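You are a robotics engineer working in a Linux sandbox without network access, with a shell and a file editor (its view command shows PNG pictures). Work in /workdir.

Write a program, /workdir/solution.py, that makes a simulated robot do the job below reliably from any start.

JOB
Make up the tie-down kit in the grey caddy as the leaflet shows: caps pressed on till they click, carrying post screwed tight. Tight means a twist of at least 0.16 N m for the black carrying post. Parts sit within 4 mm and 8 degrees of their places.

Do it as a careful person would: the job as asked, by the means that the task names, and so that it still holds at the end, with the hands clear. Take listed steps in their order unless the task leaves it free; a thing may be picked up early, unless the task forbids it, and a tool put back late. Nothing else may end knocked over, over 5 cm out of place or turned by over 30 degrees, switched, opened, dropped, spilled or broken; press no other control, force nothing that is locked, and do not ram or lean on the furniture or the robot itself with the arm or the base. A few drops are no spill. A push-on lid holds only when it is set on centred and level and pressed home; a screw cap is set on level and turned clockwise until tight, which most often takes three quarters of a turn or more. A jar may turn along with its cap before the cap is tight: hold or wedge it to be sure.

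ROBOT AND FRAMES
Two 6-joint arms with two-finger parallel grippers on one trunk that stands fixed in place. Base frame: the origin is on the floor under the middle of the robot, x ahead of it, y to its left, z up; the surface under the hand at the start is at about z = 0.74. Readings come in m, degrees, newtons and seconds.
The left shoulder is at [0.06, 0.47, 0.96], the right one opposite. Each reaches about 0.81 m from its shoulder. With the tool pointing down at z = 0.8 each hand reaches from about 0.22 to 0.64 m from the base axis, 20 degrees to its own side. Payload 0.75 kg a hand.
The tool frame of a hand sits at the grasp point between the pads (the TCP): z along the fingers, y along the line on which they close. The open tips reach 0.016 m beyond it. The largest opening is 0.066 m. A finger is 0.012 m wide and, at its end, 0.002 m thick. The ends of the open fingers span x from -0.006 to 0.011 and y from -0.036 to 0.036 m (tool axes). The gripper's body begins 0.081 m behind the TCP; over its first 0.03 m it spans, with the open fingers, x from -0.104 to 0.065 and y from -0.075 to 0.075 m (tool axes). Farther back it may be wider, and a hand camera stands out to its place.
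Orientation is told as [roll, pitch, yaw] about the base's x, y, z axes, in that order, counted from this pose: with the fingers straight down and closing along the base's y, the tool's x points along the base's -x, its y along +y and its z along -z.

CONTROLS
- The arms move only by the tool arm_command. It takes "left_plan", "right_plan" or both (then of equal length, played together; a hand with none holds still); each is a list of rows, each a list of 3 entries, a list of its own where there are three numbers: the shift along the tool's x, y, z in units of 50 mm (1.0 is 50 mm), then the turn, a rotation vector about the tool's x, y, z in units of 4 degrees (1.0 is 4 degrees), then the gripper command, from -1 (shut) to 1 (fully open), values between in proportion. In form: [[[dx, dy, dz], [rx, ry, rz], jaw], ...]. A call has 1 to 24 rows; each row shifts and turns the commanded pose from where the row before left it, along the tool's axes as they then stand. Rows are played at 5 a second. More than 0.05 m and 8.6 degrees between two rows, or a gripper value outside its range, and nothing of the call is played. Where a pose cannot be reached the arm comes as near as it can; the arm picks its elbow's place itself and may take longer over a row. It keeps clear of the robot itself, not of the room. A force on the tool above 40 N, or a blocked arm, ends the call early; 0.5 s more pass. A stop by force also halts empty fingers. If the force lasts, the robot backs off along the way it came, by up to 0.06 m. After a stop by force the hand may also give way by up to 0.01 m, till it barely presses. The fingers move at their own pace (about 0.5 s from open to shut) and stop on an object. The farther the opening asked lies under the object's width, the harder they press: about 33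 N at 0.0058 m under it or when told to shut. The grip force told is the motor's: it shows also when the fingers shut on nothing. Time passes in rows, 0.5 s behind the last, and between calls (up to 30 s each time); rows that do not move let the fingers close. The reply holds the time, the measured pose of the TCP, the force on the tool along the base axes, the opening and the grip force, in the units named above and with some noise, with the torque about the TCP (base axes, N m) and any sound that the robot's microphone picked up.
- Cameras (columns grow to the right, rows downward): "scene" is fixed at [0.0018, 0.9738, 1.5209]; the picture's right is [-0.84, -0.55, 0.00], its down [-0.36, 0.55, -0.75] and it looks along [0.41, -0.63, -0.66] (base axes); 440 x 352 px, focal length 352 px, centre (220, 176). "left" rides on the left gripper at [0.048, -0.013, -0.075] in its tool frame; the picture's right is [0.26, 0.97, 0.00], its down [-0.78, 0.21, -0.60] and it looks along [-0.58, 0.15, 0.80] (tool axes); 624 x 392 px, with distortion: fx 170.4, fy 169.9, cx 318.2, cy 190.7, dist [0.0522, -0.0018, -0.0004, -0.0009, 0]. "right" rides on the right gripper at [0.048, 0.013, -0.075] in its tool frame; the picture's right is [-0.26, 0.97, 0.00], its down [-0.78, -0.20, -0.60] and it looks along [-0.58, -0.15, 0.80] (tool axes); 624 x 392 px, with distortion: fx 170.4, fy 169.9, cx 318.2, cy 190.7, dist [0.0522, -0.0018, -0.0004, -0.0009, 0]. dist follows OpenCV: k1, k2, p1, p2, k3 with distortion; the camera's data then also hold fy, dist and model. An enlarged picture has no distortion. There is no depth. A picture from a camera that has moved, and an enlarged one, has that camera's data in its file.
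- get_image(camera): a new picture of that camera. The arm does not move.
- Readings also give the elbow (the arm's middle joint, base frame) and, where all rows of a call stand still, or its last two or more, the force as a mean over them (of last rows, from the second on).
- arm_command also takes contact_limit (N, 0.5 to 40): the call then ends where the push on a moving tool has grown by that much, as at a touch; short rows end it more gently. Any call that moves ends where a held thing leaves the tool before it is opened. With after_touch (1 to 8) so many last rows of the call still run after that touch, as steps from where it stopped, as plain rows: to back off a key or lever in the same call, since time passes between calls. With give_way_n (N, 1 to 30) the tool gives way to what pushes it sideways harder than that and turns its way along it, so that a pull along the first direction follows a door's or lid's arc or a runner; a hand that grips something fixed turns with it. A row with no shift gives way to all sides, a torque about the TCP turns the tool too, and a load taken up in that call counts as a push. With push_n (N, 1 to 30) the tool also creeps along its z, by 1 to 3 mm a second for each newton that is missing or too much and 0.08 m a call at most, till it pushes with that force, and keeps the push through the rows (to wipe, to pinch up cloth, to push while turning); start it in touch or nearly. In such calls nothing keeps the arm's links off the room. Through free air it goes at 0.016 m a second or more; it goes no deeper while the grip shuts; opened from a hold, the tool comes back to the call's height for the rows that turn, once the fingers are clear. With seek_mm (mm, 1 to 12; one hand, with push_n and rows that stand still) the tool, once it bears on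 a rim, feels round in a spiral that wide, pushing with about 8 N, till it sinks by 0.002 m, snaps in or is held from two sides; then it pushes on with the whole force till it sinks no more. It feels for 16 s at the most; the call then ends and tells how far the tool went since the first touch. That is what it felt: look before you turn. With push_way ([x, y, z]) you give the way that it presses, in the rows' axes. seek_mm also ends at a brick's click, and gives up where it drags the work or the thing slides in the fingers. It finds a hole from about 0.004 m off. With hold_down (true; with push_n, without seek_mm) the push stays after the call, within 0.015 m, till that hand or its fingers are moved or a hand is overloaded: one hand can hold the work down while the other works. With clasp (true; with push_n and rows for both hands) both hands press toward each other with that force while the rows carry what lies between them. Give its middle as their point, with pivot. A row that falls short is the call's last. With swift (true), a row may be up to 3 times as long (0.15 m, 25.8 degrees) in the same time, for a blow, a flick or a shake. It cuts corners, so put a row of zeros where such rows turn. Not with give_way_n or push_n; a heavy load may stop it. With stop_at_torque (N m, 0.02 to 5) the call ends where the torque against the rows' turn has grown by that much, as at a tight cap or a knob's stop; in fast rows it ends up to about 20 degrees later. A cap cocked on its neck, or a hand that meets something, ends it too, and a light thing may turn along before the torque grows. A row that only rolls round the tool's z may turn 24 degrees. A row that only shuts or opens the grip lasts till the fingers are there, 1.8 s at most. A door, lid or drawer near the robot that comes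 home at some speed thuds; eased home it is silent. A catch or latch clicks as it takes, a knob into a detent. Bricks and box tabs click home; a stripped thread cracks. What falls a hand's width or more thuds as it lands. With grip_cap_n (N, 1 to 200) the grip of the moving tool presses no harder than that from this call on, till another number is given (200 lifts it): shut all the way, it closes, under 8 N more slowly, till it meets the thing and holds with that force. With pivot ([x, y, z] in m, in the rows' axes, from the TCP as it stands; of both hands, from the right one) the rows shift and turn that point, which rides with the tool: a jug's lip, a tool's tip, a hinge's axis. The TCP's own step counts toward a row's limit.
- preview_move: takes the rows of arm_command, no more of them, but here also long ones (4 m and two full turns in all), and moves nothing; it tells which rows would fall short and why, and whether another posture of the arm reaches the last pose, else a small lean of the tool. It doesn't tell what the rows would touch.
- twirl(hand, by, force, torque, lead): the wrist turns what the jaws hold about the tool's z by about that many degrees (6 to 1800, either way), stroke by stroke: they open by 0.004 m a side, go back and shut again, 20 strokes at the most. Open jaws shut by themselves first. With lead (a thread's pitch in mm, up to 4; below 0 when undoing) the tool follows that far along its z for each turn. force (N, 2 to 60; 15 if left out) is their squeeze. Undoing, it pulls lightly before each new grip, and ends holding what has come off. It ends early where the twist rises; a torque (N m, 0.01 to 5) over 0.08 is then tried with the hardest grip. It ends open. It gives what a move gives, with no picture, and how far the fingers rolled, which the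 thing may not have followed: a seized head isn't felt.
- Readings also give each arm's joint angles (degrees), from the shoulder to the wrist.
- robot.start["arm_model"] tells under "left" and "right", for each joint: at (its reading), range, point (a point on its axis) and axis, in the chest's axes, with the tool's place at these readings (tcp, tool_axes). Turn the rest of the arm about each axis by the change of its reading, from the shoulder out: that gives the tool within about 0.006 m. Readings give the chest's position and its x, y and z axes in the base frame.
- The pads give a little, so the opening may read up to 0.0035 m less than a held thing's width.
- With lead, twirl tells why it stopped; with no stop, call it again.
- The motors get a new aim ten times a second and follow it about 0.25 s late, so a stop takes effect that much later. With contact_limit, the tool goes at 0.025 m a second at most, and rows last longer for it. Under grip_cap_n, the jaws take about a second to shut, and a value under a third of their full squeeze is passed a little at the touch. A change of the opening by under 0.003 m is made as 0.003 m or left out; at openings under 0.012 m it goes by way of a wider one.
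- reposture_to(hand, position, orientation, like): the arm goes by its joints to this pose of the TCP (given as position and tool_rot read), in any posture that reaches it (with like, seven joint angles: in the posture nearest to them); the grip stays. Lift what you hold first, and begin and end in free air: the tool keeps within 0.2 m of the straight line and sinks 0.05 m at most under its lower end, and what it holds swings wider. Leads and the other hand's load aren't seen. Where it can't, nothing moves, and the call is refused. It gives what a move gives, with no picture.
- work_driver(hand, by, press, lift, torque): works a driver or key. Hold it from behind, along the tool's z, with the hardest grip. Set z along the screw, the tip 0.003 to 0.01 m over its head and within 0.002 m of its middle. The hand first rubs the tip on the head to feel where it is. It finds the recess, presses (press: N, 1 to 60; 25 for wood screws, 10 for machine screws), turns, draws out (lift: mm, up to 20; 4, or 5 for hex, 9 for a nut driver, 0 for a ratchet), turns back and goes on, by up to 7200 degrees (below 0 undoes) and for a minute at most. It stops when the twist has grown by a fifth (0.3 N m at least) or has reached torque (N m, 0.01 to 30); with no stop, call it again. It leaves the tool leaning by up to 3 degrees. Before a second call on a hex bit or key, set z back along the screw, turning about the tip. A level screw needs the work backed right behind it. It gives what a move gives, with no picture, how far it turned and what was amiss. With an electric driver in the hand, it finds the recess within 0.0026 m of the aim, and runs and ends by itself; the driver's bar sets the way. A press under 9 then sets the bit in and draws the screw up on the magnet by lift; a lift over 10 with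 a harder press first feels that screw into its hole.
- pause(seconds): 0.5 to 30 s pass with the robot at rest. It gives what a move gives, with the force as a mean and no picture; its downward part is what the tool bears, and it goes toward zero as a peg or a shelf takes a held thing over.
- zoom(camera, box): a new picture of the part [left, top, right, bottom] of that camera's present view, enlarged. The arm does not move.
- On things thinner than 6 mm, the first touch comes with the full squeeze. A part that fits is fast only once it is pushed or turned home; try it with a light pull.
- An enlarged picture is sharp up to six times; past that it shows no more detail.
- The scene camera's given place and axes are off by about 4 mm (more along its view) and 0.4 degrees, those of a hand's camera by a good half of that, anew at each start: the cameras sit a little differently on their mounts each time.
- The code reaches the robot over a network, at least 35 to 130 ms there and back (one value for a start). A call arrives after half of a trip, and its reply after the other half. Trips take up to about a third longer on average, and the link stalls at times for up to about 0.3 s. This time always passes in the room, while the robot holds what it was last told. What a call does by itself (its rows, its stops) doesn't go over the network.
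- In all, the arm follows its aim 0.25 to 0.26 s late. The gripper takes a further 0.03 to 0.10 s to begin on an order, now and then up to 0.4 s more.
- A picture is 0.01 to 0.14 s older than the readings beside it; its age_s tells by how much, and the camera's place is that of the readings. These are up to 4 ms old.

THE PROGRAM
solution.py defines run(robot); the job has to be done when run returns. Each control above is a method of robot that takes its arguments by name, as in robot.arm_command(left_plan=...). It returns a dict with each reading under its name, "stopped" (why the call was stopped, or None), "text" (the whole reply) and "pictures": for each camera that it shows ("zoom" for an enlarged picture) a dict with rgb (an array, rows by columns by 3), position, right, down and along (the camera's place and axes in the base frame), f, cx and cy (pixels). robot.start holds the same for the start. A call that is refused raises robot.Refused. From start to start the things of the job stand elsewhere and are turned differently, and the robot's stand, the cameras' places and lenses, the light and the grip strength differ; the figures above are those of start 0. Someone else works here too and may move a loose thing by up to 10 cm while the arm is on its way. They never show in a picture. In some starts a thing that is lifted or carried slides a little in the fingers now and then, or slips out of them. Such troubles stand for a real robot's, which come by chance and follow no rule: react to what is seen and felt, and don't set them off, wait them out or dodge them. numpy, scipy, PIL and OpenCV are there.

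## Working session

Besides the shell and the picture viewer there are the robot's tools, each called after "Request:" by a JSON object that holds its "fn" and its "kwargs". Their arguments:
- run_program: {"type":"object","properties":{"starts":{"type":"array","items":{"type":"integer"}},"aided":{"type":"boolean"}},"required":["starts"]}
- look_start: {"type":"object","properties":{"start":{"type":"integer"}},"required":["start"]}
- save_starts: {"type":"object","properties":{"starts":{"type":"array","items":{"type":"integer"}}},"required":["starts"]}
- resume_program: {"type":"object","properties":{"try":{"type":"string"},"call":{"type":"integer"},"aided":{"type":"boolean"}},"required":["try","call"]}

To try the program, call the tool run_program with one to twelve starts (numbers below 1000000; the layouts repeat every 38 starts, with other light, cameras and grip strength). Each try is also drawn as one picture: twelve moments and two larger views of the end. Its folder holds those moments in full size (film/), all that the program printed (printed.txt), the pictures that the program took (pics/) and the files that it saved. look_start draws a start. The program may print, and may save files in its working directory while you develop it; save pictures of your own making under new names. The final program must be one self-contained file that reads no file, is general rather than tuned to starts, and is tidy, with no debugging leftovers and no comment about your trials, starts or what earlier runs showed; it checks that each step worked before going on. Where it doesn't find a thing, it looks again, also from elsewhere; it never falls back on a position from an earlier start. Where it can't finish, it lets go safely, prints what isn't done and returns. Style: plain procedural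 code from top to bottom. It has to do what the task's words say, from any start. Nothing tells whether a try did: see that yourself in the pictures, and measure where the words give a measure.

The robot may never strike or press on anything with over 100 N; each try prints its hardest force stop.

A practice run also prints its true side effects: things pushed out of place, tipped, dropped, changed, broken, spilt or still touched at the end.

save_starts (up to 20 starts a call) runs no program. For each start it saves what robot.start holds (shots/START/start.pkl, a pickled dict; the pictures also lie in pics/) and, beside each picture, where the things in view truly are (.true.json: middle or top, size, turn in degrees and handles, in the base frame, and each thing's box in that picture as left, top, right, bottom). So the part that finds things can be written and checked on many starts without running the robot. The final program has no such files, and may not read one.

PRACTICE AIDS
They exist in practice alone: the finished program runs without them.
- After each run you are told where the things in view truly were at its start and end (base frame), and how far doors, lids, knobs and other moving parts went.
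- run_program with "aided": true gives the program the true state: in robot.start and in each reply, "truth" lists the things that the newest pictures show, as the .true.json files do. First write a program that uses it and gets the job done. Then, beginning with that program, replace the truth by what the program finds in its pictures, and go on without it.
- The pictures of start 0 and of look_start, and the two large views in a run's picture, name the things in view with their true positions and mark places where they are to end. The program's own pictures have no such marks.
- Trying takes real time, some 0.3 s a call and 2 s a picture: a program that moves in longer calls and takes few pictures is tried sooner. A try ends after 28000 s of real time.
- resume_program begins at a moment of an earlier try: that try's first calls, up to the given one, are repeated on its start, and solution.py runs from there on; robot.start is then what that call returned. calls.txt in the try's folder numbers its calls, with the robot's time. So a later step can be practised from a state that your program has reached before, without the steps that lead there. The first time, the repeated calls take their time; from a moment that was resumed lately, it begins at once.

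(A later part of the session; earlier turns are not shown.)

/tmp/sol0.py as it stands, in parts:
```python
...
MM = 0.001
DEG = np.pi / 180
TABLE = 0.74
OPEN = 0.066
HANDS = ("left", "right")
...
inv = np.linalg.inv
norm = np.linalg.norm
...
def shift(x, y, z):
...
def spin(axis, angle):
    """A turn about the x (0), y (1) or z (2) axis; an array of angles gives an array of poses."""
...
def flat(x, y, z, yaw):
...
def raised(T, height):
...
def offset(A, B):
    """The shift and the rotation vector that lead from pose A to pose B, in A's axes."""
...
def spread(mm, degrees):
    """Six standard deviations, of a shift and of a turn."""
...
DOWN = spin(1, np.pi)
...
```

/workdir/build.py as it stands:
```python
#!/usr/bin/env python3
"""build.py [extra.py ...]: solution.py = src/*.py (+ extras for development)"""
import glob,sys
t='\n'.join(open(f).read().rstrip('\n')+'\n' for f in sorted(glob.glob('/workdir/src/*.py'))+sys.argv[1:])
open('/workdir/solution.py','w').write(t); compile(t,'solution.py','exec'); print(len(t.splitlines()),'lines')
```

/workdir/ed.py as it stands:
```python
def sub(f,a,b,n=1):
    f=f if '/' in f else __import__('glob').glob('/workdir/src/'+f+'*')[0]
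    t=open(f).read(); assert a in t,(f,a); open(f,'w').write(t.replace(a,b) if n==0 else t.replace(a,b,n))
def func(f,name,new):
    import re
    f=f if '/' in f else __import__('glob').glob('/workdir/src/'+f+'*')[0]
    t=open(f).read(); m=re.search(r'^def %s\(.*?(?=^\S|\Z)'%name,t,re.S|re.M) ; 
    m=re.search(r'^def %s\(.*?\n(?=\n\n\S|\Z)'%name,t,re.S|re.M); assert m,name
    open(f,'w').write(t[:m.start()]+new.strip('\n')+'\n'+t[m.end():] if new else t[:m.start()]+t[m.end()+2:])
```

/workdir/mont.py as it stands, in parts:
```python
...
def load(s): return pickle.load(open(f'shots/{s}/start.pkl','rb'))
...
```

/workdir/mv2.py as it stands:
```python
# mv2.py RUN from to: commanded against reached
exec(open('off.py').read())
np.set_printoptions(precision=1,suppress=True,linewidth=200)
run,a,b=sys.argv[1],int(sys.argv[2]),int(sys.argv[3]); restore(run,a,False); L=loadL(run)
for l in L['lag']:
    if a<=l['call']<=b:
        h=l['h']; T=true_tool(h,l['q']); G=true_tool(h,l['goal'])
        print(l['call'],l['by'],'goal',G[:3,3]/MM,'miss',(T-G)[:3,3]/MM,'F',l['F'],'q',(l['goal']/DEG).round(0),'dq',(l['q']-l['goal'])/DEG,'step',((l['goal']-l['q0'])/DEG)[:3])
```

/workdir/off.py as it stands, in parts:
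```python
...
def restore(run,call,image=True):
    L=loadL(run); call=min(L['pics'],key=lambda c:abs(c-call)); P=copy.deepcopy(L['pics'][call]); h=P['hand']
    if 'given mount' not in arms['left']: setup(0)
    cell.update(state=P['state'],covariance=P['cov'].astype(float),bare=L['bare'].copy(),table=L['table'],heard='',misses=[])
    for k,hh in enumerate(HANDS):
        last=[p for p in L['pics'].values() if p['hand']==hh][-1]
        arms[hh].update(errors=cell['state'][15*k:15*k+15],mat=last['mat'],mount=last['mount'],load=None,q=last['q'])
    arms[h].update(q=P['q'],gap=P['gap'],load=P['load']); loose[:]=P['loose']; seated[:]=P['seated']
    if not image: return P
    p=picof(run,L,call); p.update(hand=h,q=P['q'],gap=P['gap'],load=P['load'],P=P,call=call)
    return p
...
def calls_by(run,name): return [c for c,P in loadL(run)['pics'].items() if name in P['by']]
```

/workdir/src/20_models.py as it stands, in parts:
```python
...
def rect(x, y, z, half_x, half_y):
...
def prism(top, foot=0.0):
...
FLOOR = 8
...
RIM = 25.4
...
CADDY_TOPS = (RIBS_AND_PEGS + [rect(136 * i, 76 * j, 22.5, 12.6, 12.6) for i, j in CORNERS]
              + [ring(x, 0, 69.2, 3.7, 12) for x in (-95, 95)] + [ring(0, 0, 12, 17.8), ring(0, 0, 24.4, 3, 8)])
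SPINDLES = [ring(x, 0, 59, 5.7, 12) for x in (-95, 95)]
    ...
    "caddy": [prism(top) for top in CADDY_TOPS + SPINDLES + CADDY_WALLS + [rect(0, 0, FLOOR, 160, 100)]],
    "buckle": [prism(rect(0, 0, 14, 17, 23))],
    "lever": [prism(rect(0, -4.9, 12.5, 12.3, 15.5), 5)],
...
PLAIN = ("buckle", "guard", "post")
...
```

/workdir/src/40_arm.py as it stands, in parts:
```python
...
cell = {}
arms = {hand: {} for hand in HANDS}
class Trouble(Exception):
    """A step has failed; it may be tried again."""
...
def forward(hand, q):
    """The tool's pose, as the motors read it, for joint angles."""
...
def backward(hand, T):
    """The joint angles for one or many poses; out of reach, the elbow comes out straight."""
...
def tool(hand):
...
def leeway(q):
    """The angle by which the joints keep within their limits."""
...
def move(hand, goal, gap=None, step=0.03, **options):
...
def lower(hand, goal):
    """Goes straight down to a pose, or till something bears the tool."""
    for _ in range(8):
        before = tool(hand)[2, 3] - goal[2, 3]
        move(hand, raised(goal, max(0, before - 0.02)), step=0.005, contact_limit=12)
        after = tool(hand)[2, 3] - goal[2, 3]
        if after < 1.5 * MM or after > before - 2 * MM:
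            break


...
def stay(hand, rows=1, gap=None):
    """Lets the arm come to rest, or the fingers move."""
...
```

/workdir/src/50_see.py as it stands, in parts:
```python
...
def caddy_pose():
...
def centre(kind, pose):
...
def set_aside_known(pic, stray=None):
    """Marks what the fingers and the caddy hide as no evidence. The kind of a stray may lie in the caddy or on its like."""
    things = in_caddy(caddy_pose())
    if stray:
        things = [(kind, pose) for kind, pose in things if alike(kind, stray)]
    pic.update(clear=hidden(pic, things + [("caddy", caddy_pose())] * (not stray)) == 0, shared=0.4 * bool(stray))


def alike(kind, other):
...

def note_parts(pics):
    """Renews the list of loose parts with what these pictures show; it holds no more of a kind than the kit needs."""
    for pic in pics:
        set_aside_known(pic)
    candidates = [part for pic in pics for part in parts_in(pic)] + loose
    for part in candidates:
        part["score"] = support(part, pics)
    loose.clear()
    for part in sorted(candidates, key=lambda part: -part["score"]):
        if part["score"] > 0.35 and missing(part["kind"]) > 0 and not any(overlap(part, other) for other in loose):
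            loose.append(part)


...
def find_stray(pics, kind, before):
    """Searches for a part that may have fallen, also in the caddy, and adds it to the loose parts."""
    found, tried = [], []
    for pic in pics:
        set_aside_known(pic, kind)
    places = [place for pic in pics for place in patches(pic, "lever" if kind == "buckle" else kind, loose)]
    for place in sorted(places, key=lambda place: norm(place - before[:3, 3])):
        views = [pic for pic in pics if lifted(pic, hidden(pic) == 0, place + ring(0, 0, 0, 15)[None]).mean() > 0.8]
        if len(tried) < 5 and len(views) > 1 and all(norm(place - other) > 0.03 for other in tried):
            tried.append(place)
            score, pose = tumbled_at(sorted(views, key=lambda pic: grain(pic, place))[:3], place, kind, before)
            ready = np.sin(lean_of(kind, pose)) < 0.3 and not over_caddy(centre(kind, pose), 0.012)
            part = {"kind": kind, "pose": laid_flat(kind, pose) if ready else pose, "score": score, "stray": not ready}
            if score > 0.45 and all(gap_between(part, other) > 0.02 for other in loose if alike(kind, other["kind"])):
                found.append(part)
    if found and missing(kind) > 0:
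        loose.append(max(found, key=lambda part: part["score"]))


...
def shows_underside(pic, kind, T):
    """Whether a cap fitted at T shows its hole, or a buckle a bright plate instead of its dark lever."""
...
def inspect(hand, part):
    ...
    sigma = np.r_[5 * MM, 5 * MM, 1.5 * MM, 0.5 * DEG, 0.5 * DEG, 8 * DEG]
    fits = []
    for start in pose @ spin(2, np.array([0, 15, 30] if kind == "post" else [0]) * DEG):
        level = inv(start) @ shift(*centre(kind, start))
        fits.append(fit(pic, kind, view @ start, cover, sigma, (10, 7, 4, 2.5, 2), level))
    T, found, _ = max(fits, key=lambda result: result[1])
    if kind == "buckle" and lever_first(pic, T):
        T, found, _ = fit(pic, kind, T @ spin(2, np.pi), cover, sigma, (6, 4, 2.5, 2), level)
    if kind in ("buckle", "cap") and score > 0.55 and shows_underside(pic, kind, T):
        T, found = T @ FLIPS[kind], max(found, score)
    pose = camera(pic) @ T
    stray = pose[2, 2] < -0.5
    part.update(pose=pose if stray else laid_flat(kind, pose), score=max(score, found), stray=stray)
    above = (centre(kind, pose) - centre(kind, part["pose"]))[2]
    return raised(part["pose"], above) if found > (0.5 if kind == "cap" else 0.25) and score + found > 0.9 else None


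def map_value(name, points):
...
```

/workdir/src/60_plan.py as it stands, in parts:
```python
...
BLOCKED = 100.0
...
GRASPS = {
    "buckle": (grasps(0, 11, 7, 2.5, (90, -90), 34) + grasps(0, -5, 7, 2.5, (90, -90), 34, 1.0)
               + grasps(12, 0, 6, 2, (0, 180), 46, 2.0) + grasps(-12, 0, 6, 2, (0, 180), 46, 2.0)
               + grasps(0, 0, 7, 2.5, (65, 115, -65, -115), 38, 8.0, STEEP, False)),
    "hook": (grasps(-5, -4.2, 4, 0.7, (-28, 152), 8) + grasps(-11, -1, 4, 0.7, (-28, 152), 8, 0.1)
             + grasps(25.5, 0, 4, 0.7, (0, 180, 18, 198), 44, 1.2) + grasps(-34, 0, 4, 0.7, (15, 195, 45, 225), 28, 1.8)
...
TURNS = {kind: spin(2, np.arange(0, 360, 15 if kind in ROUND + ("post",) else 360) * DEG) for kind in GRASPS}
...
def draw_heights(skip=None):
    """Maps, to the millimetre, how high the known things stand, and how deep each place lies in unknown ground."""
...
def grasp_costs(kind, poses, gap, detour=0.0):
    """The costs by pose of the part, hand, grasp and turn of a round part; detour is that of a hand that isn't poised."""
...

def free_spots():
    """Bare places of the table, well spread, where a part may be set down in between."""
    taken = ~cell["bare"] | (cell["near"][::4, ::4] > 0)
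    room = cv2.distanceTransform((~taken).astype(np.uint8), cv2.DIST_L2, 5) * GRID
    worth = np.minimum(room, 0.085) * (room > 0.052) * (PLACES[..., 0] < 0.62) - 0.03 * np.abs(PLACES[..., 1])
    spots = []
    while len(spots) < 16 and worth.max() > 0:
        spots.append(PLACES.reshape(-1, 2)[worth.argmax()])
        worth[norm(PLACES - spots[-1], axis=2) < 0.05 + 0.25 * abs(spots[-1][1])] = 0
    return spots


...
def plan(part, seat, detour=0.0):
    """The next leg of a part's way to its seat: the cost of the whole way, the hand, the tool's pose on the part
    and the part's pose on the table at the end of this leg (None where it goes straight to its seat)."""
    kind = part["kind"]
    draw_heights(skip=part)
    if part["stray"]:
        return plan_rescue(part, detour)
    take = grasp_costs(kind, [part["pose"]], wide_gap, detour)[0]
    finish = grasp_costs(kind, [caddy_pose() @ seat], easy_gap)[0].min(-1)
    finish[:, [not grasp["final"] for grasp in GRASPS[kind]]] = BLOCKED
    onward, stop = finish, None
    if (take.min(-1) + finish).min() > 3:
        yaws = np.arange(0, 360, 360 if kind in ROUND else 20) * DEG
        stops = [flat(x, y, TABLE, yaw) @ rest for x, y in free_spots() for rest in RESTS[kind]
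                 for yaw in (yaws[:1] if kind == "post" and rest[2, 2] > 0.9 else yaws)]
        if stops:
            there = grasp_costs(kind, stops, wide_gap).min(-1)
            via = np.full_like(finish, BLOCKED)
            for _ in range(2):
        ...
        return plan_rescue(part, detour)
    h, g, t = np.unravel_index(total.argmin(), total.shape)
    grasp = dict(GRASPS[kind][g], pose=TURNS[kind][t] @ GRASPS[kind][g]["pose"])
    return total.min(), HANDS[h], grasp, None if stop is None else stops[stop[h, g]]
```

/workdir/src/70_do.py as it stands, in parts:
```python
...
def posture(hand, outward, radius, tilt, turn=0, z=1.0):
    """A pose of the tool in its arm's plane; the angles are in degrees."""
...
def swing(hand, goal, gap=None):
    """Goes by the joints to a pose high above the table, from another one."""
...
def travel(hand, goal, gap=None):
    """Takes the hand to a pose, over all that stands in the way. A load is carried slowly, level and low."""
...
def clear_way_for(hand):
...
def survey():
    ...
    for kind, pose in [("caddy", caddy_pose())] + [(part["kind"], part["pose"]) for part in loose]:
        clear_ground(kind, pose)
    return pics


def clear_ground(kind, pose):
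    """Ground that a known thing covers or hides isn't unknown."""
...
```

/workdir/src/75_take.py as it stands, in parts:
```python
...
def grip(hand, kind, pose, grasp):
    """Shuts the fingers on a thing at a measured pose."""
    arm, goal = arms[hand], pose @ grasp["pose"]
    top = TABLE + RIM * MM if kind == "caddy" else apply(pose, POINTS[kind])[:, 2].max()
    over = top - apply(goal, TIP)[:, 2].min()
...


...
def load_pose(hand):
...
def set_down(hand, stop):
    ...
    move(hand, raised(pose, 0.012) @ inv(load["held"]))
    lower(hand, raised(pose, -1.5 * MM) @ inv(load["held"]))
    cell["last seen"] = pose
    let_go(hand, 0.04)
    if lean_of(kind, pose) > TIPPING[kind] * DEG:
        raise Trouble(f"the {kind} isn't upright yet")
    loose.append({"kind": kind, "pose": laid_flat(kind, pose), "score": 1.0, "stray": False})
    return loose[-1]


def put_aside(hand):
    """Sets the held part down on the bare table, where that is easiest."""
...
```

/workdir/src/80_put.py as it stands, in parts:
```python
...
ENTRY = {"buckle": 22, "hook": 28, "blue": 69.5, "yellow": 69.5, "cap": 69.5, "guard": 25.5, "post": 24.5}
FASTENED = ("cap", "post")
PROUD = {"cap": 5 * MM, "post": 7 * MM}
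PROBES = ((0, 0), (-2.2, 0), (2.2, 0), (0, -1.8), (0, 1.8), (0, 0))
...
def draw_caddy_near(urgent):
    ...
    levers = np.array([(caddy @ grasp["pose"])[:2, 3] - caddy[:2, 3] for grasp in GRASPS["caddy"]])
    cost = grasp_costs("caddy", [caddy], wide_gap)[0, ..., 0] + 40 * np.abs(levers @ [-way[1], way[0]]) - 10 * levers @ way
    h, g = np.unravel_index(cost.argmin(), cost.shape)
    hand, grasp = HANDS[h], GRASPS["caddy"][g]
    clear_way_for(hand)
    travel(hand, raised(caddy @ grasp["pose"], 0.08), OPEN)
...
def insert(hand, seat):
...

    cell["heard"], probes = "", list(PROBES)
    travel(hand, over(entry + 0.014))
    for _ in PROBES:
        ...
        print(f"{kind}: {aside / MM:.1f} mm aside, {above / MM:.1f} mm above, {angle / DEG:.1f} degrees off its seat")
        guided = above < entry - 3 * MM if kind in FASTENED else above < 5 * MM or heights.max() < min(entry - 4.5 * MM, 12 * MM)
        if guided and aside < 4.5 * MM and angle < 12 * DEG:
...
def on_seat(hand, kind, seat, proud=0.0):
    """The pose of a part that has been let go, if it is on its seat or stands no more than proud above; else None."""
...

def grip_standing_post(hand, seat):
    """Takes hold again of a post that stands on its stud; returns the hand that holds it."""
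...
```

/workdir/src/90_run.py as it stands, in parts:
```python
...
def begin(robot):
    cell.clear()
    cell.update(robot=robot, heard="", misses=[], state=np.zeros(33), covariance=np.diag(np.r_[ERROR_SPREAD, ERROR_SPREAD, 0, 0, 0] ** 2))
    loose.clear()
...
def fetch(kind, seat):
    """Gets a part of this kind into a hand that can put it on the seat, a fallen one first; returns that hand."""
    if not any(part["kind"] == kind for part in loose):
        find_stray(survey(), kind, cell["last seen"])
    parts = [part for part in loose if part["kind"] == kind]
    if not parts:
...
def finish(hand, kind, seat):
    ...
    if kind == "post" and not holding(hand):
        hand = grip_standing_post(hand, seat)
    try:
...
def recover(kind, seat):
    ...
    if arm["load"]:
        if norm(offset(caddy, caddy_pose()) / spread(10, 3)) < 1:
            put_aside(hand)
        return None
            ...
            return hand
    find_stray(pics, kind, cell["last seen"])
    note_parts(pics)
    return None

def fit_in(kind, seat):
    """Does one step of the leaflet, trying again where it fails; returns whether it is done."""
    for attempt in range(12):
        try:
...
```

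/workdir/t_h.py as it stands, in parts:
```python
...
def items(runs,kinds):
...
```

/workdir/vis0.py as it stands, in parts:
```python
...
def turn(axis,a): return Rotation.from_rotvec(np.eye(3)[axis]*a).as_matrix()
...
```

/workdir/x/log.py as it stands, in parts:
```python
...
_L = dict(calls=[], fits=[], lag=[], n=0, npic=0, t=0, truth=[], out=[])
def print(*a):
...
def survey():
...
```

View /workdir/v/a.png

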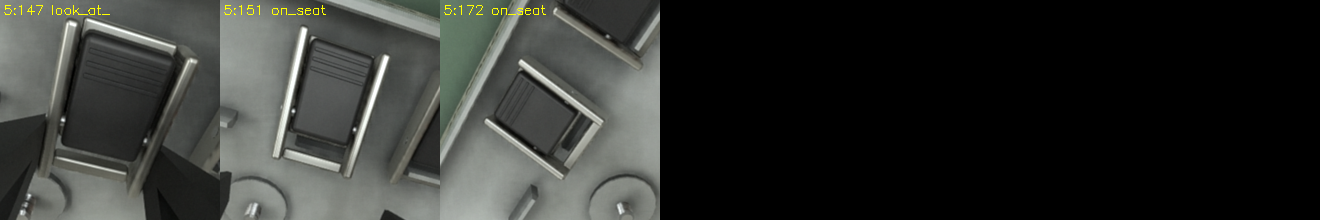

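```bash
cd /workdir && cp -r src src_bak5 && python3 - <<'E'
from ed import *
sub('40','''    for _ in range(8):
        before = tool(hand)[2, 3] - goal[2, 3]''','''    for stops in range(8):
        before = tool(hand)[2, 3] - goal[2, 3]''')
sub('40','if after < 1.5 * MM or after > before - 2 * MM:','if after < 1.5 * MM or stops and after > before - 2 * MM:')
sub('50','if kind in ("buckle", "cap") and score > 0.55 and shows_underside(pic, kind, T):','if kind in ("buckle", "cap") and kind in cell["fallen"] and score > 0.55 and shows_underside(pic, kind, T):')
sub('75','''    top = TABLE + RIM''','''    cell["handled"] = True
    top = TABLE + RIM''')
sub('75','''    lower(hand, raised(pose, -1.5 * MM) @ inv(load["held"]))
    cell["last seen"] = pose
''','''    lower(hand, raised(pose, -1.5 * MM) @ inv(load["held"]))
    if load_pose(hand)[2, 3] > pose[2, 3] + 9 * MM and not load.get("blocked"):
        load["blocked"] = True
        raise Trouble(f"something is in the {kind}'s way")
    cell.update({"last seen": pose, "at seat": False})
''')
sub('80','min(entry - 4.5 * MM, 12 * MM)','min(entry - 7 * MM, 12 * MM)')
sub('80','''    cell["heard"], probes = "", list(PROBES)
''','''    cell.update({"heard": "", "at seat": True})
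    probes = list(PROBES)
''')
func('80','grip_standing_post','''
def grip_on_seat(kind, seat):
    """Takes hold again of a part that was left at its seat, by touch if it doesn't show well; returns the hand."""
    draw_heights()
    cost = grasp_costs(kind, [caddy_pose() @ seat], wide_gap)[0]
    cost[:, [not grasp["final"] for grasp in GRASPS[kind]]] = BLOCKED
    hand, grasp = chosen(kind, cost)
    if cost.min() >= BLOCKED:
        raise Trouble(f"the {kind}'s seat is out of reach")
    clear_way_for(hand)
    travel(hand, raised(caddy_pose() @ seat @ grasp["pose"], 0.05), OPEN)
    seen = on_seat(hand, kind, seat, PROUD.get(kind, 0.0))
    if seen is None and kind == "post":
        raise Trouble("the post doesn't stand on its stud")
    pose = raised(caddy_pose() @ seat, 2.5 * MM)
    grip(hand, kind, pose if seen is None else shift(*(seen - pose)[:3, 3]) @ pose, grasp)
    return hand
''')
sub('60','''def free_spots():''','''def chosen(kind, cost):
    """The hand and the grasp for the least of the costs by hand, grasp and turn."""
    h, g, t = np.unravel_index(cost.argmin(), cost.shape)
    return HANDS[h], dict(GRASPS[kind][g], pose=TURNS[kind][t] @ GRASPS[kind][g]["pose"])


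def free_spots():''')
sub('60','''    h, g, t = np.unravel_index(total.argmin(), total.shape)
    grasp = dict(GRASPS[kind][g], pose=TURNS[kind][t] @ GRASPS[kind][g]["pose"])
    return total.min(), HANDS[h], grasp, None if stop is None else stops[stop[h, g]]''','''    return total.min(), *chosen(kind, total), None if stop is None else stops[stop.flat[total.min(-1).argmin()]]''')
sub('80','''    cost = grasp_costs("caddy", [caddy], wide_gap)[0, ..., 0] + 40 * np.abs(levers @ [-way[1], way[0]]) - 10 * levers @ way
    h, g = np.unravel_index(cost.argmin(), cost.shape)
    hand, grasp = HANDS[h], GRASPS["caddy"][g]
''','''    skew = 40 * np.abs(levers @ [-way[1], way[0]]) - 10 * levers @ way
    hand, grasp = chosen("caddy", grasp_costs("caddy", [caddy], wide_gap)[0] + skew[:, None])
''')
sub('90','hand = grip_standing_post(hand, seat)','hand = grip_on_seat(kind, seat)')
sub('90','''    if not any(part["kind"] == kind for part in loose):
        find_stray(survey(), kind, cell["last seen"])
''','''    if cell["at seat"] and kind not in FASTENED and not any(part["kind"] == kind and part["stray"] for part in loose):
        cell["at seat"] = False
        hand = grip_on_seat(kind, seat)
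        move(hand, raised(tool(hand), ENTRY[kind] * MM - seat[2, 3] + 0.012), step=0.01)
        put_aside(hand)
    if not any(part["kind"] == kind for part in loose):
        find_stray(survey(), kind, cell["last seen"])
''')
sub('90','''        if norm(offset(caddy, caddy_pose()) / spread(10, 3)) < 1:
            put_aside(hand)''','''        note_parts(pics)
        if norm(offset(caddy, caddy_pose()) / spread(10, 3)) < 1:
            put_aside(hand)''')
sub('90','''    find_stray(pics, kind, cell["last seen"])
    note_parts(pics)
    return None''','''    if cell["handled"]:
        cell["fallen"].add(kind)
        find_stray(pics, kind, cell["last seen"])
    note_parts(pics)
    return None''')
sub('90','''    for attempt in range(12):''','''    cell.update({"handled": False, "at seat": False})
    for attempt in range(12):''')
sub('90','''heard="", misses=[], state=np.zeros(33), covariance''','''heard="", misses=[], fallen=set(), state=np.zeros(33),
                covariance''')
E
sed -i "s/heard='',misses=\[\])/heard='',misses=[],fallen=set())/" off.py; python3 lg.py 023_start4 0 9999 -s | cut -c1-2500; python3 mv2.py 023_start4 0 2000 | head -20
```

```text
96 survey [416 154 -89] blue(524,373|0.75) blue(484,529|0.75) buckle(310,-390|0.91) buckle(386,-92|0.80) buckle(257,72|0.78) buckle(558,-309|0.72) cap(547,606|0.85) cap(421,359|0.85) guard(405,693|0.73) guard(374,577|0.72) guard(206,503|0.55) guard(281,569|0.44) hook(529,-175|0.90) hook(270,-266|0.90) hook(574,-24|0.88) hook(396,-237|0.86) post(290,-121|0.72) yellow(331,439|0.80) yellow(650,398|0. | 103 buckle isn't where it was | 119 stray? buckle 0.48 [336 38 769] lean 45 in [] | 119 stray? buckle 0.45 [492 309 774] lean 105 in [] | 119 plan buckle [336 38 769] STRAY cost 1.4 right w37 tilt 20 stop [248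 -4.1] | 125 buckle isn't where it was | 140 stray? buckle 0.55 [457 277 771 ] lean 45 in [] | 140 plan buckle [457 277 771 ] STRAY cost 7.3 left w52 tilt 1 stop [574 257 ] | 146 buckle isn't where it was | 182 buckle: 1.6a 1.8z 1.6d | 186 ok? 0.79 1.9a -1.4z 0.9d | 190 buckle isn't where it was | 205 stray? buckle 0.47 [712 611 776 ] lean 90 out [] | 205 plan buckle [712 611 776 ] STRAY cost 20 left w52 tilt 42 stop [602 688] | 209 plan buckle [725 621 776 ] STRAY cost 20 left w52 tilt 49 stop [602 688] | 215 grip missed the buckle | 277 buckle: 1.3a -0.4z 1.0d | 281 ok? 0.74 0.7a -1.4z 2.9d | 315 ! {'stopped in row 5 (left hand)': 'the held thing left the tool | 316 left arm was stopped in row 5 (left hand): the held thing left the tool | 331 stray? buckle 0.76 [245 -10 747 ] lean 1 out [([238, -0.014 747], -117, 0)] | 358 buckle: 1.7a 18z 0.3d | 358 Traceback (most recent call last): |   File "solution.py", line 2033, in run |     try: globals().get('trial', _run)(robot) |          ~~~~~~~~~~~~~~~~~~~~~~~~~~~~^^^^^^^ |   File "solution.py", line 1954, in run |     if "last seen" not in cell or not fit_in(kind, seat): |                                       ~~~~~~^^^^^^^^^^^^ |   File "solution.py", line 1928, in fit_in |     finish(hand or bring(kind, seat, attempt > 1), kind, seat) |                    ~~~~~^^^^^^^^^^^^^^^^^^^^^^^^^ |   File "solution.py", line 1874, in bring |     insert(hand, seat) |     ~~~~~~^^^^^^^^^^^^ |   File "solution.py", line 1746, in insert |     probes = probes[on_the_spot:] |              ~~~~~~^^^^^^^^^^^^^^ | TypeError: slice indices must be integers or None or have an __index__ method
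2 begin goal [ 348.3   65.9 1002.4] miss [ 0.   0.2 -0.8] F [0.4, 0.2, 2.2] q [-55.  30.  58.   0.  93. -55.] dq [ 0.   0.1  0.  -0.   0.   0. ] step [ 0. -0.  0.]
4 begin goal [ 395.5 -470.7 1003.1] miss [-0.2 -0.  -0.3] F [-0.1, 0.1, 2.0] q [ -0.  -3. 105.   0.  79.  -0.] dq [-0.  -0.   0.1  0.  -0.1 -0. ] step [ 0.  0. -0.]
5 park goal [ 309.   448.2 1030. ] miss [ 0.9 -1.   1.2] F [4.1, -0.9, 1.8] q [ -5. -20. 116.  -0.  84.   0.] dq [-0.1  0.  -0.2 -0.1  0.  -0.1] step [ 49.5 -50.   58. ]
6 look_round goal [ 341.9 -367.4 1000. ] miss [ 1.8 -2.6 -0.6] F [-3.6, -2.3, -1.9] q [ 20.  -0. 103.  -0.  92.  -0.] dq [-0.4  0.   0.  -0.2 -0.3 -0.1] step [20.1  2.9 -1.7]
7 look_round goal [ 343.7 -370.   999.4] miss [0.1 0.2 0.1] F [-4.2, -1.2, -1.2] q [ 20.  -0. 103.  -0.  92.  -0.] dq [ 0.  -0.   0.   0.  -0.1  0. ] step [0. 0. 0.]
10 look_round goal [ 319.8 -320.  1000. ] miss [-0.3 -0.8  0. ] F [4.2, 1.9, 0.7] q [ 30.  -0. 103.   0.  92. -45.] dq [-0.1 -0.2  0.2 -0.  -0.1 -0.1] step [10.5 -0.1  0.2]
11 look_round goal [ 319.5 -320.8 1000. ] miss [-0.1  0.   0. ] F [3.2, 1.8, -0.1] q [ 30.  -0. 103.  -0.  92. -45.] dq [ 0. -0.  0.  0. -0.  0.] step [0. 0. 0.]
14 look_round goal [ 272.1 -257.9 1000. ] miss [ 1.2 -0.3  0.4] F [-3.6, -4.5, -2.7] q [ 45.  -0. 103.   0.  92. -45.] dq [-0.1  0.2 -0.3 -0.1  0.3  0.1] step [15.1  0.1 -0.1]
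15 look_round goal [ 273.3 -258.2 1000.4] miss [-0.   0.3  0.1] F [-4.0, -3.3, -1.2] q [ 45.   0. 103.  -0.  92. -45.] dq [ 0.   0.  -0.1  0.   0.   0. ] step [0. 0. 0.]
18 look_round goal [ 310.  -37. 1000.] miss [-1.   0.8 -0.2] F [-2.2, -5.4, -1.4] q [60. 18. 78.  0. 69. 45.] dq [ 0.2  0.  -0.  -0.1 -0.   0.1] step [ 15.1  17.8 -24.2]
19 look_round goal [309.  -36.2 999.8] miss [0.1 0.3 0.2] F [-2.2, -5.3, -1.6] q [60. 18. 78. -0. 69. 45.] dq [-0.   0.  -0.   0.1 -0.  -0.1] step [0. 0. 0.]
22 look_round goal [ 413.5  -48.7 1000. ] miss [-0.   0.4  0.5] F [-4.2, -5.4, -1.8] q [50. 25. 68.  0. 67. -0.] dq [ 0.1  0.1 -0.2 -0.1  0.1  0.3] step [-10.1   7.2 -10.2]
23 look_round goal [ 413.5  -48.3 1000.5] miss [0.3 0.  0.1] F [-4.3, -5.0, -2.0] q [50. 25. 68. -0. 67.  0.] dq [-0.  -0.   0.1  0.  -0.1 -0. ] step [0. 0. 0.]
26 look_round goal [ 443.  -148.6 1000. ] miss [-0.2 -0.2  1.8] F [6.2, 5.1, 0.5] q [40. 18. 78. -0. 69. 45.] dq [ 0.  -0.  -0.3 -0.1  0.5  0.1] step [-10.   -7.2  10.3]
27 look_round goal [ 442.8 -148.8 1001.8] miss [-0.1 -0.5 -0.2] F [5.1, 4.3, 1.9] q [40. 18. 78. -0. 69. 45.] dq [-0.  -0.1  0.2  0.  -0.1 -0. ] step [0. 0. 0.]
30 look_round goal [ 469.6 -183.2 1000. ] miss [-1.  -1.6 -2.4] F [-4.1, -2.3, -0.4] q [35. 18. 78.  0. 69.  0.] dq [-0.1 -0.1  0.5  0.1 -0.2 -0.1] step [-4.9  0.2  0.1]
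31 look_round goal [ 468.6 -184.8  997.6] miss [ 0.1  0.  -0. ] F [-2.8, -1.6, -0.8] q [35. 18. 79.  0. 68. -0.] dq [-0.  0. -0.  0.  0. -0.] step [0. 0. 0.]
34 park goal [ 309.  -448.2 1030. ] miss [ 0.1 -0.2 -0.4] F [4.6, 0.3, 0.5] q [  5. -20. 116.   0.  84.  -0.] dq [-0.   0.   0.1 -0.  -0.1  0.2] step [-29.8 -38.4  37.7]
35 look_round goal [ 341.9  367.4 1000. ] miss [0.8 0.7 0.4] F [-4.4, 1.9, -2.7] q [-20.  -0. 103.   0.  92.   0.] dq [ 0.2  0.1 -0.2 -0.   0.1  0.2] step [-15.   20.8 -13.7]
36 look_round goal [ 342.7  368.1 1000.4] miss [ 0.2 -0.2  0.1] F [-3.2, 2.4, -2.7] q [-20.   0. 103.  -0.  92.   0.] dq [-0.   0.  -0.1  0.   0.   0.1] step [0. 0. 0.]Traceback (most recent call last):
  File "/workdir/mv2.py", line 8, in <module>
    print(l['call'],l['by'],'goal',G[:3,3]/MM,'miss',(T-G)[:3,3]/MM,'F',l['F'],'q',(l['goal']/DEG).round(0),'dq',(l['q']-l['goal'])/DEG,'step',((l['goal']-l['q0'])/DEG)[:3])
    ~~~~~^^^^^^^^^^^^^^^^^^^^^^^^^^^^^^^^^^^^^^^^^^^^^^^^^^^^^^^^^^^^^^^^^^^^^^^^^^^^^^^^^^^^^^^^^^^^^^^^^^^^^^^^^^^^^^^^^^^^^^^^^^^^^^^^^^^^^^^^^^^^^^^^^^^^^^^^^^^^^^^^^^^^
BrokenPipeError: [Errno 32] Broken pipe
```

```bash
cd /workdir && python3 - <<'E'
from ed import *
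sub('20','''    "buckle": [prism(rect(0, 0, 14, 17, 23))],''','''    "fittings": [prism(top, FLOOR) for top in CADDY_TOPS + SPINDLES],
    "buckle": [prism(rect(0, 0, 14, 17, 23))],''')
sub('50','''        things = [(kind, pose) for kind, pose in things if alike(kind, stray)]
''','''        things = [(kind, pose) for kind, pose in things if alike(kind, stray)] + [("fittings", caddy_pose())] * (stray in PLAIN)
''')
sub('50','''            ready = np.sin(''','''            score -= 0.15 * (not map_value("was bare", centre(kind, pose)))
            ready = np.sin(''')
sub('70','''        clear_ground(kind, pose)
    return pics''','''        clear_ground(kind, pose)
    cell["was bare"] = cell["bare"] | cell.get("was bare", False)
    return pics''')
E
sed -i "s/fallen=set())/fallen=set()); cell['was bare']=L['bare'].copy()/" off.py; cat t27.py; python3 - <<'E'
exec(open('/workdir/off.py').read())
print(calls_by('023_start4','look_near')[:9])
E
```

```text
exec(open('off.py').read())
ims=[]
for a in sys.argv[1:]:
    run,c=a.split(':'); p=restore(run,int(c)); im=p['rgb'][...,::-1].copy(); cv2.putText(im,f"{run[9:]}:{p['call']}",(3,14),0,.5,(0,255,255),1)
    for y in np.arange(-.3,.7,.1):
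        for x in (.15,.18):
            u=pixels(p,apply(inv(camera(p)),np.array([x,y,TABLE]))); 
            if abs(u).max()<2000: cv2.circle(im,tuple(u.astype(int)),2,(0,0,255) if x<.17 else (255,0,255),-1)
    ims.append(im)
tile(ims,2)
[111, 115, 119, 132, 136, 140, 153, 157, 161]
```

```bash
cd /workdir && timeout 100 python3 t27.py 023_start4:111 023_start4:115 023_start4:119 023_start4:103
```

```text
(no output)
```

View /workdir/v/a.png

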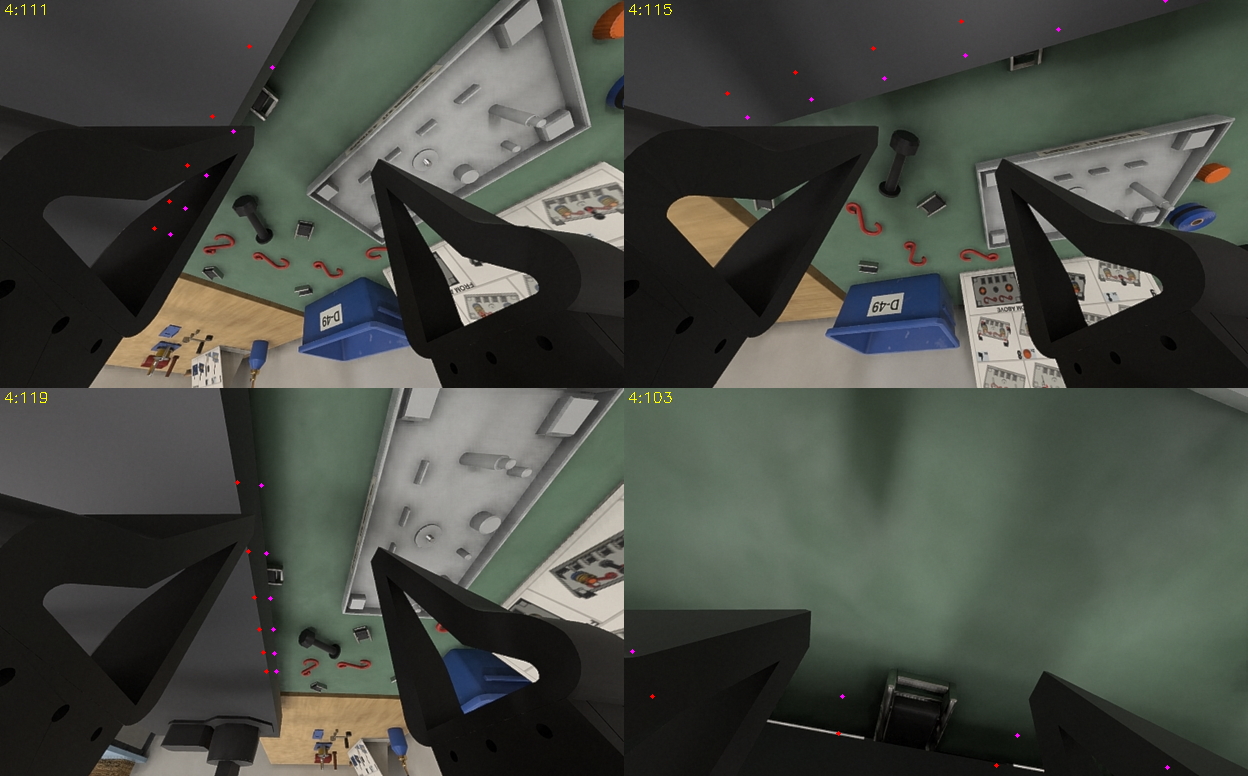

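```bash
cd /workdir && cat > x/near.py <<'E'
def trial(robot):
    begin(robot)
    hand='left'
    swing(hand, posture(hand,-55,0.5,0,0,0.92)); stay(hand)
    A=forward(hand,arms[hand]['aim'])
    first=True
    for yaw in (90,-90,0,180):
      for tilt in (0,20,40):
        out=[]
        for x in np.arange(0.26,0.139,-0.01):
            G=shift(x,0.05,0.755)@spin(1,tilt*DEG)@spin(2,yaw*DEG)@DOWN
            q=backward(hand,G)
            if leeway(q)<0: out.append('L'); continue
            d=offset(A,G)
            r=robot.preview_move(left_plan=[[list(d[:3]/.05),list(d[3:]/(4*DEG)),1]])
            t=r['text']
            if first: print(t[:400]); first=False
            if t not in _L.setdefault('T',[]): _L['T'].append(t)
            out.append(str(_L['T'].index(t)))
        print(yaw,tilt,' '.join(out))
    for n,t in enumerate(_L['T'][:14]): print(n,t[:260])
E
python3 build.py x/log.py x/near.py
```

```text
2097 lines
```

Request:
{"fn": "run_program", "kwargs": {"starts": [4], "aided": true}}

```text
start 4: the program ran to its end; ended at 26 s after 162 calls; force stops 0; side effects: none; picture: runs/024_start4/film.png
truly, at the start (base frame, m): grey strap caddy middle [0.41, 0.15, 0.775], turned -90.0 degrees; black corner guard middle [0.204, 0.506, 0.762], turned 68.0 degrees; blue strap coil middle [0.478, 0.526, 0.752], turned -55.0 degrees; red strap hook middle [0.563, -0.031, 0.744], turned -111.0 degrees; cam buckle middle [0.249, 0.068, 0.747], turned -92.0 degrees; black corner guard middle [0.403, 0.692, 0.762], turned -57.0 degrees; blue strap coil middle [0.516, 0.372, 0.752], turned 1.0 degrees; red strap hook middle [0.385, -0.243, 0.744], turned 8.0 degrees; cam buckle middle [0.299, -0.394, 0.747], turned -128.0 degrees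; black corner guard middle [0.279, 0.569, 0.762], turned 37.0 degrees; red strap hook middle [0.259, -0.271, 0.744], turned 79.0 degrees; cam buckle middle [0.543, -0.312, 0.747], turned 153.0 degrees; black corner guard middle [0.371, 0.58, 0.762], turned -123.0 degrees; yellow strap coil middle [0.326, 0.439, 0.752], turned -160.0 degrees; red strap hook middle [0.52, -0.182, 0.744], turned -1.0 degrees; cam buckle middle [0.374, -0.099, 0.747], turned -153.0 degrees
truly, at the end (base frame, m): grey strap caddy middle [0.41, 0.15, 0.775], turned -90.0 degrees; black corner guard middle [0.204, 0.506, 0.762], turned 68.0 degrees; blue strap coil middle [0.478, 0.526, 0.752], turned -55.0 degrees; red strap hook middle [0.563, -0.031, 0.744], turned -111.0 degrees; cam buckle middle [0.249, 0.068, 0.747], turned -92.0 degrees; black corner guard middle [0.403, 0.692, 0.762], turned -57.0 degrees; blue strap coil middle [0.516, 0.372, 0.752], turned 1.0 degrees; red strap hook middle [0.385, -0.243, 0.744], turned 8.0 degrees; cam buckle middle [0.299, -0.394, 0.747], turned -128.0 degrees; black corner guard middle [0.279, 0.569, 0.762], turned 37.0 degrees; red strap hook middle [0.259, -0.271, 0.744], turned 79.0 degrees; cam buckle middle [0.543, -0.312, 0.747], turned 153.0 degrees; black corner guard middle [0.371, 0.58, 0.762], turned -123.0 degrees; yellow strap coil middle [0.326, 0.439, 0.752], turned -160.0 degrees; red strap hook middle [0.52, -0.182, 0.744], turned -1.0 degrees; cam buckle middle [0.374, -0.099, 0.747], turned -153.0 degrees
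seated 0 real s 22 0 degrees; no clear posture reaches the last pose from here)
```

```bash
cd /workdir && cut -c1-330 runs/024_start4/out.txt | head -40
```

```text
#7 7s every row is in reach
#19 7s 90 0 0 1 2 3 4 5 6 7 8 9 10 11 12
#32 7s 90 20 0 0 0 0 0 13 14 15 16 17 18 19 20
#45 7s 90 40 0 0 0 0 0 21 22 23 24 25 26 27 28
#58 7s -90 0 0 29 30 31 32 33 34 35 36 37 38 39 40
#71 7s -90 20 0 0 0 0 0 41 42 43 44 45 46 47 48
#84 7s -90 40 0 0 0 0 0 49 50 51 52 53 54 55 56
#97 7s 0 0 0 0 0 57 58 59 60 61 62 63 64 65 66
#110 7s 0 20 0 0 0 0 0 0 0 0 67 68 69 70 71
#123 7s 0 40 0 0 0 0 0 0 0 0 72 73 74 75 76
#136 7s 180 0 0 0 0 0 0 0 77 78 79 80 81 82 83
#149 7s 180 20 0 0 0 0 0 0 0 0 84 85 86 87 88
#162 7s 180 40 0 0 0 0 0 0 0 0 89 90 91 92 93
#162 7s 0 every row is in reach
#162 7s 1 left hand would fall short: row 1 (row 1: the arm would meet the robot's body; short by 0.005 m and 4.0 degrees; no clear posture reaches the last pose from here; it does with the tool turned by [-11.0, 11.0, 0.0] degrees about the base axes)
#162 7s 2 left hand would fall short: row 1 (row 1: the arm would meet the robot's body; short by 0.009 m and 6.0 degrees; no clear posture reaches the last pose from here; it does with the tool turned by [-11.0, 11.0, 0.0] degrees about the base axes)
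#162 7s 3 left hand would fall short: row 1 (row 1: the arm would meet the robot's body; short by 0.02 m and 15.0 degrees; no clear posture reaches the last pose from here; it does with the tool turned by [0.0, 15.0, 0.0] degrees about the base axes)
#162 7s 4 left hand would fall short: row 1 (row 1: the arm would meet the robot's body; short by 0.038 m and 27.0 degrees; no clear posture reaches the last pose from here; it does with the tool turned by [-21.0, 21.0, 0.0] degrees about the base axes)
#162 7s 5 left hand would fall short: row 1 (row 1: the arm would meet the robot's body; short by 0.048 m and 32.0 degrees; no clear posture reaches the last pose from here)
#162 7s 6 left hand would fall short: row 1 (row 1: the arm would meet the robot's body; short by 0.055 m and 36.0 degrees; no clear posture reaches the last pose from here)
#162 7s 7 left hand would fall short: row 1 (row 1: the arm would meet the robot's body; short by 0.063 m and 40.0 degrees; no clear posture reaches the last pose from here)
#162 7s 8 left hand would fall short: row 1 (row 1: the arm would meet the robot's body; short by 0.07 m and 43.0 degrees; no clear posture reaches the last pose from here)
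#162 7s 9 left hand would fall short: row 1 (row 1: the arm would meet the robot's body; short by 0.078 m and 47.0 degrees; no clear posture reaches the last pose from here)
#162 7s 10 left hand would fall short: row 1 (row 1: the arm would meet the robot's body; short by 0.086 m and 50.0 degrees; no clear posture reaches the last pose from here)
#162 7s 11 left hand would fall short: row 1 (row 1: the arm would meet the robot's body; short by 0.093 m and 53.0 degrees; no clear posture reaches the last pose from here)
#162 7s 12 left hand would fall short: row 1 (row 1: the arm would meet the robot's body; short by 0.101 m and 55.0 degrees; no clear posture reaches the last pose from here)
#162 7s 13 left hand would fall short: row 1 (row 1: the arm would meet the robot's body; short by 0.02 m and 14.0 degrees; no clear posture reaches the last pose from here)
```

```bash
cd /workdir && cat > t35.py <<'E'
import pickle,glob,numpy as np,os,re
for p in sorted(glob.glob('runs/01[5-9]*/L.pkl')+glob.glob('runs/02[0-3]*/L.pkl')):
    L=pickle.load(open(p,'rb')); seen=[]; out=[]; lastload=-99
    if L['n']<300 or 'pics' not in L: continue
    s=[c for c,P in L['pics'].items() if 'inspect' in P['by']][0]
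    loads=sorted((c,P['load']['kind']) for c,P in L['pics'].items() if P['load'])
    for n,(name,k,r) in enumerate(L['calls'],1):
        for t in r.get('truth') or []:
            c=np.array(t['centre'])
            if any(a==t['name'] and np.linalg.norm(b[:2]-c[:2])<.02 for a,b in seen): continue
            if name!='zoom' or c[2]>.78: continue
            seen.append((t['name'],c))
            if n<s-6: continue
            handled=any(n-45<cc<=n+3 and kk in t['name'] for cc,kk in loads)
            if not handled: out.append('%d %s %.2f,%.2f'%(n,t['name'].split()[-1],c[0],c[1]))
    print(p[5:-6],L['n'],out[:6])
E
(ulimit -v 3000000; timeout 400 python3 t35.py)
```

```text
018_start0 439 []
018_start15 856 []
018_start21 554 []
018_start25 399 ['166 caddy 0.46,0.06']
018_start29 340 []
019_start14 691 ['109 buckle 0.44,0.43', '281 hook 0.49,0.24', '352 coil 0.51,0.30', '422 coil 0.59,0.32', '562 guard 0.30,0.27']
019_start15 1059 ['133 buckle 0.22,0.38', '217 hook 0.44,0.43', '357 hook 0.34,0.66', '427 coil 0.34,0.42', '498 coil 0.30,0.46', '670 guard 0.37,0.23']
019_start3 768 ['170 hook 0.34,0.26', '262 coil 0.44,0.28', '349 coil 0.41,0.34']
019_start7 1180 ['108 buckle 0.57,0.24', '182 hook 0.47,0.26', '251 coil 0.51,0.16', '321 coil 0.52,0.24']
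020_start14 343 ['233 caddy 0.49,0.28', '233 guard 0.33,0.26']
020_start3 333 []
021_start0 1156 []
021_start1 1488 ['1019 caddy 0.45,0.11', '1019 coil 0.42,0.20', '1019 hook 0.53,0.08', '1019 buckle 0.40,0.07', '1019 coil 0.48,0.02', '1019 hook 0.49,0.18']
021_start12 819 ['94 buckle 0.32,-0.08']
021_start17 986 []
021_start21 1012 []
021_start25 1035 ['191 caddy 0.45,0.05']
021_start29 857 []
021_start37 2386 []
022_start25 437 ['114 buckle 0.36,-0.02']
022_start3 425 []
023_start13 685 ['103 buckle 0.31,0.20']
023_start4 358 ['103 buckle 0.17,0.06']
023_start75 303 ['234 hook 0.40,0.03']
023_start8 726 []
```

```bash
cd /workdir && python3 build.py x/log.py && cat tr.py
```

```text
2075 lines
# tr.py RUN...: only the troubles
import sys,re,subprocess
for run in sys.argv[1:]:
    items=subprocess.run(['python3','lg.py',run,'-q'],capture_output=True,text=True).stdout.strip().split(' | ')
    out=[]
    for s in items:
        m=re.match(r'\d+ (\w+): (\S+)a (\S+)z (\S+)d',s)
        if m and float(m[2])<2.5 and float(m[3])<(8 if m[1]=='post' else 4) and float(m[4])<4 or re.match(r"\d+ ! \{'heard': 'snap'\}|\d+ survey|.*torque grew",s): continue
        m=re.match(r'\d+ ok\? (\S+) (\S+)a (\S+)z (\S+)d',s)
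        if m and float(m[1])>.55 and float(m[2])<2.6 and abs(float(m[3]))<3 and float(m[4])<5: continue
        out.append(s[:90])
    print(run,' | '.join(out),'\n')
```

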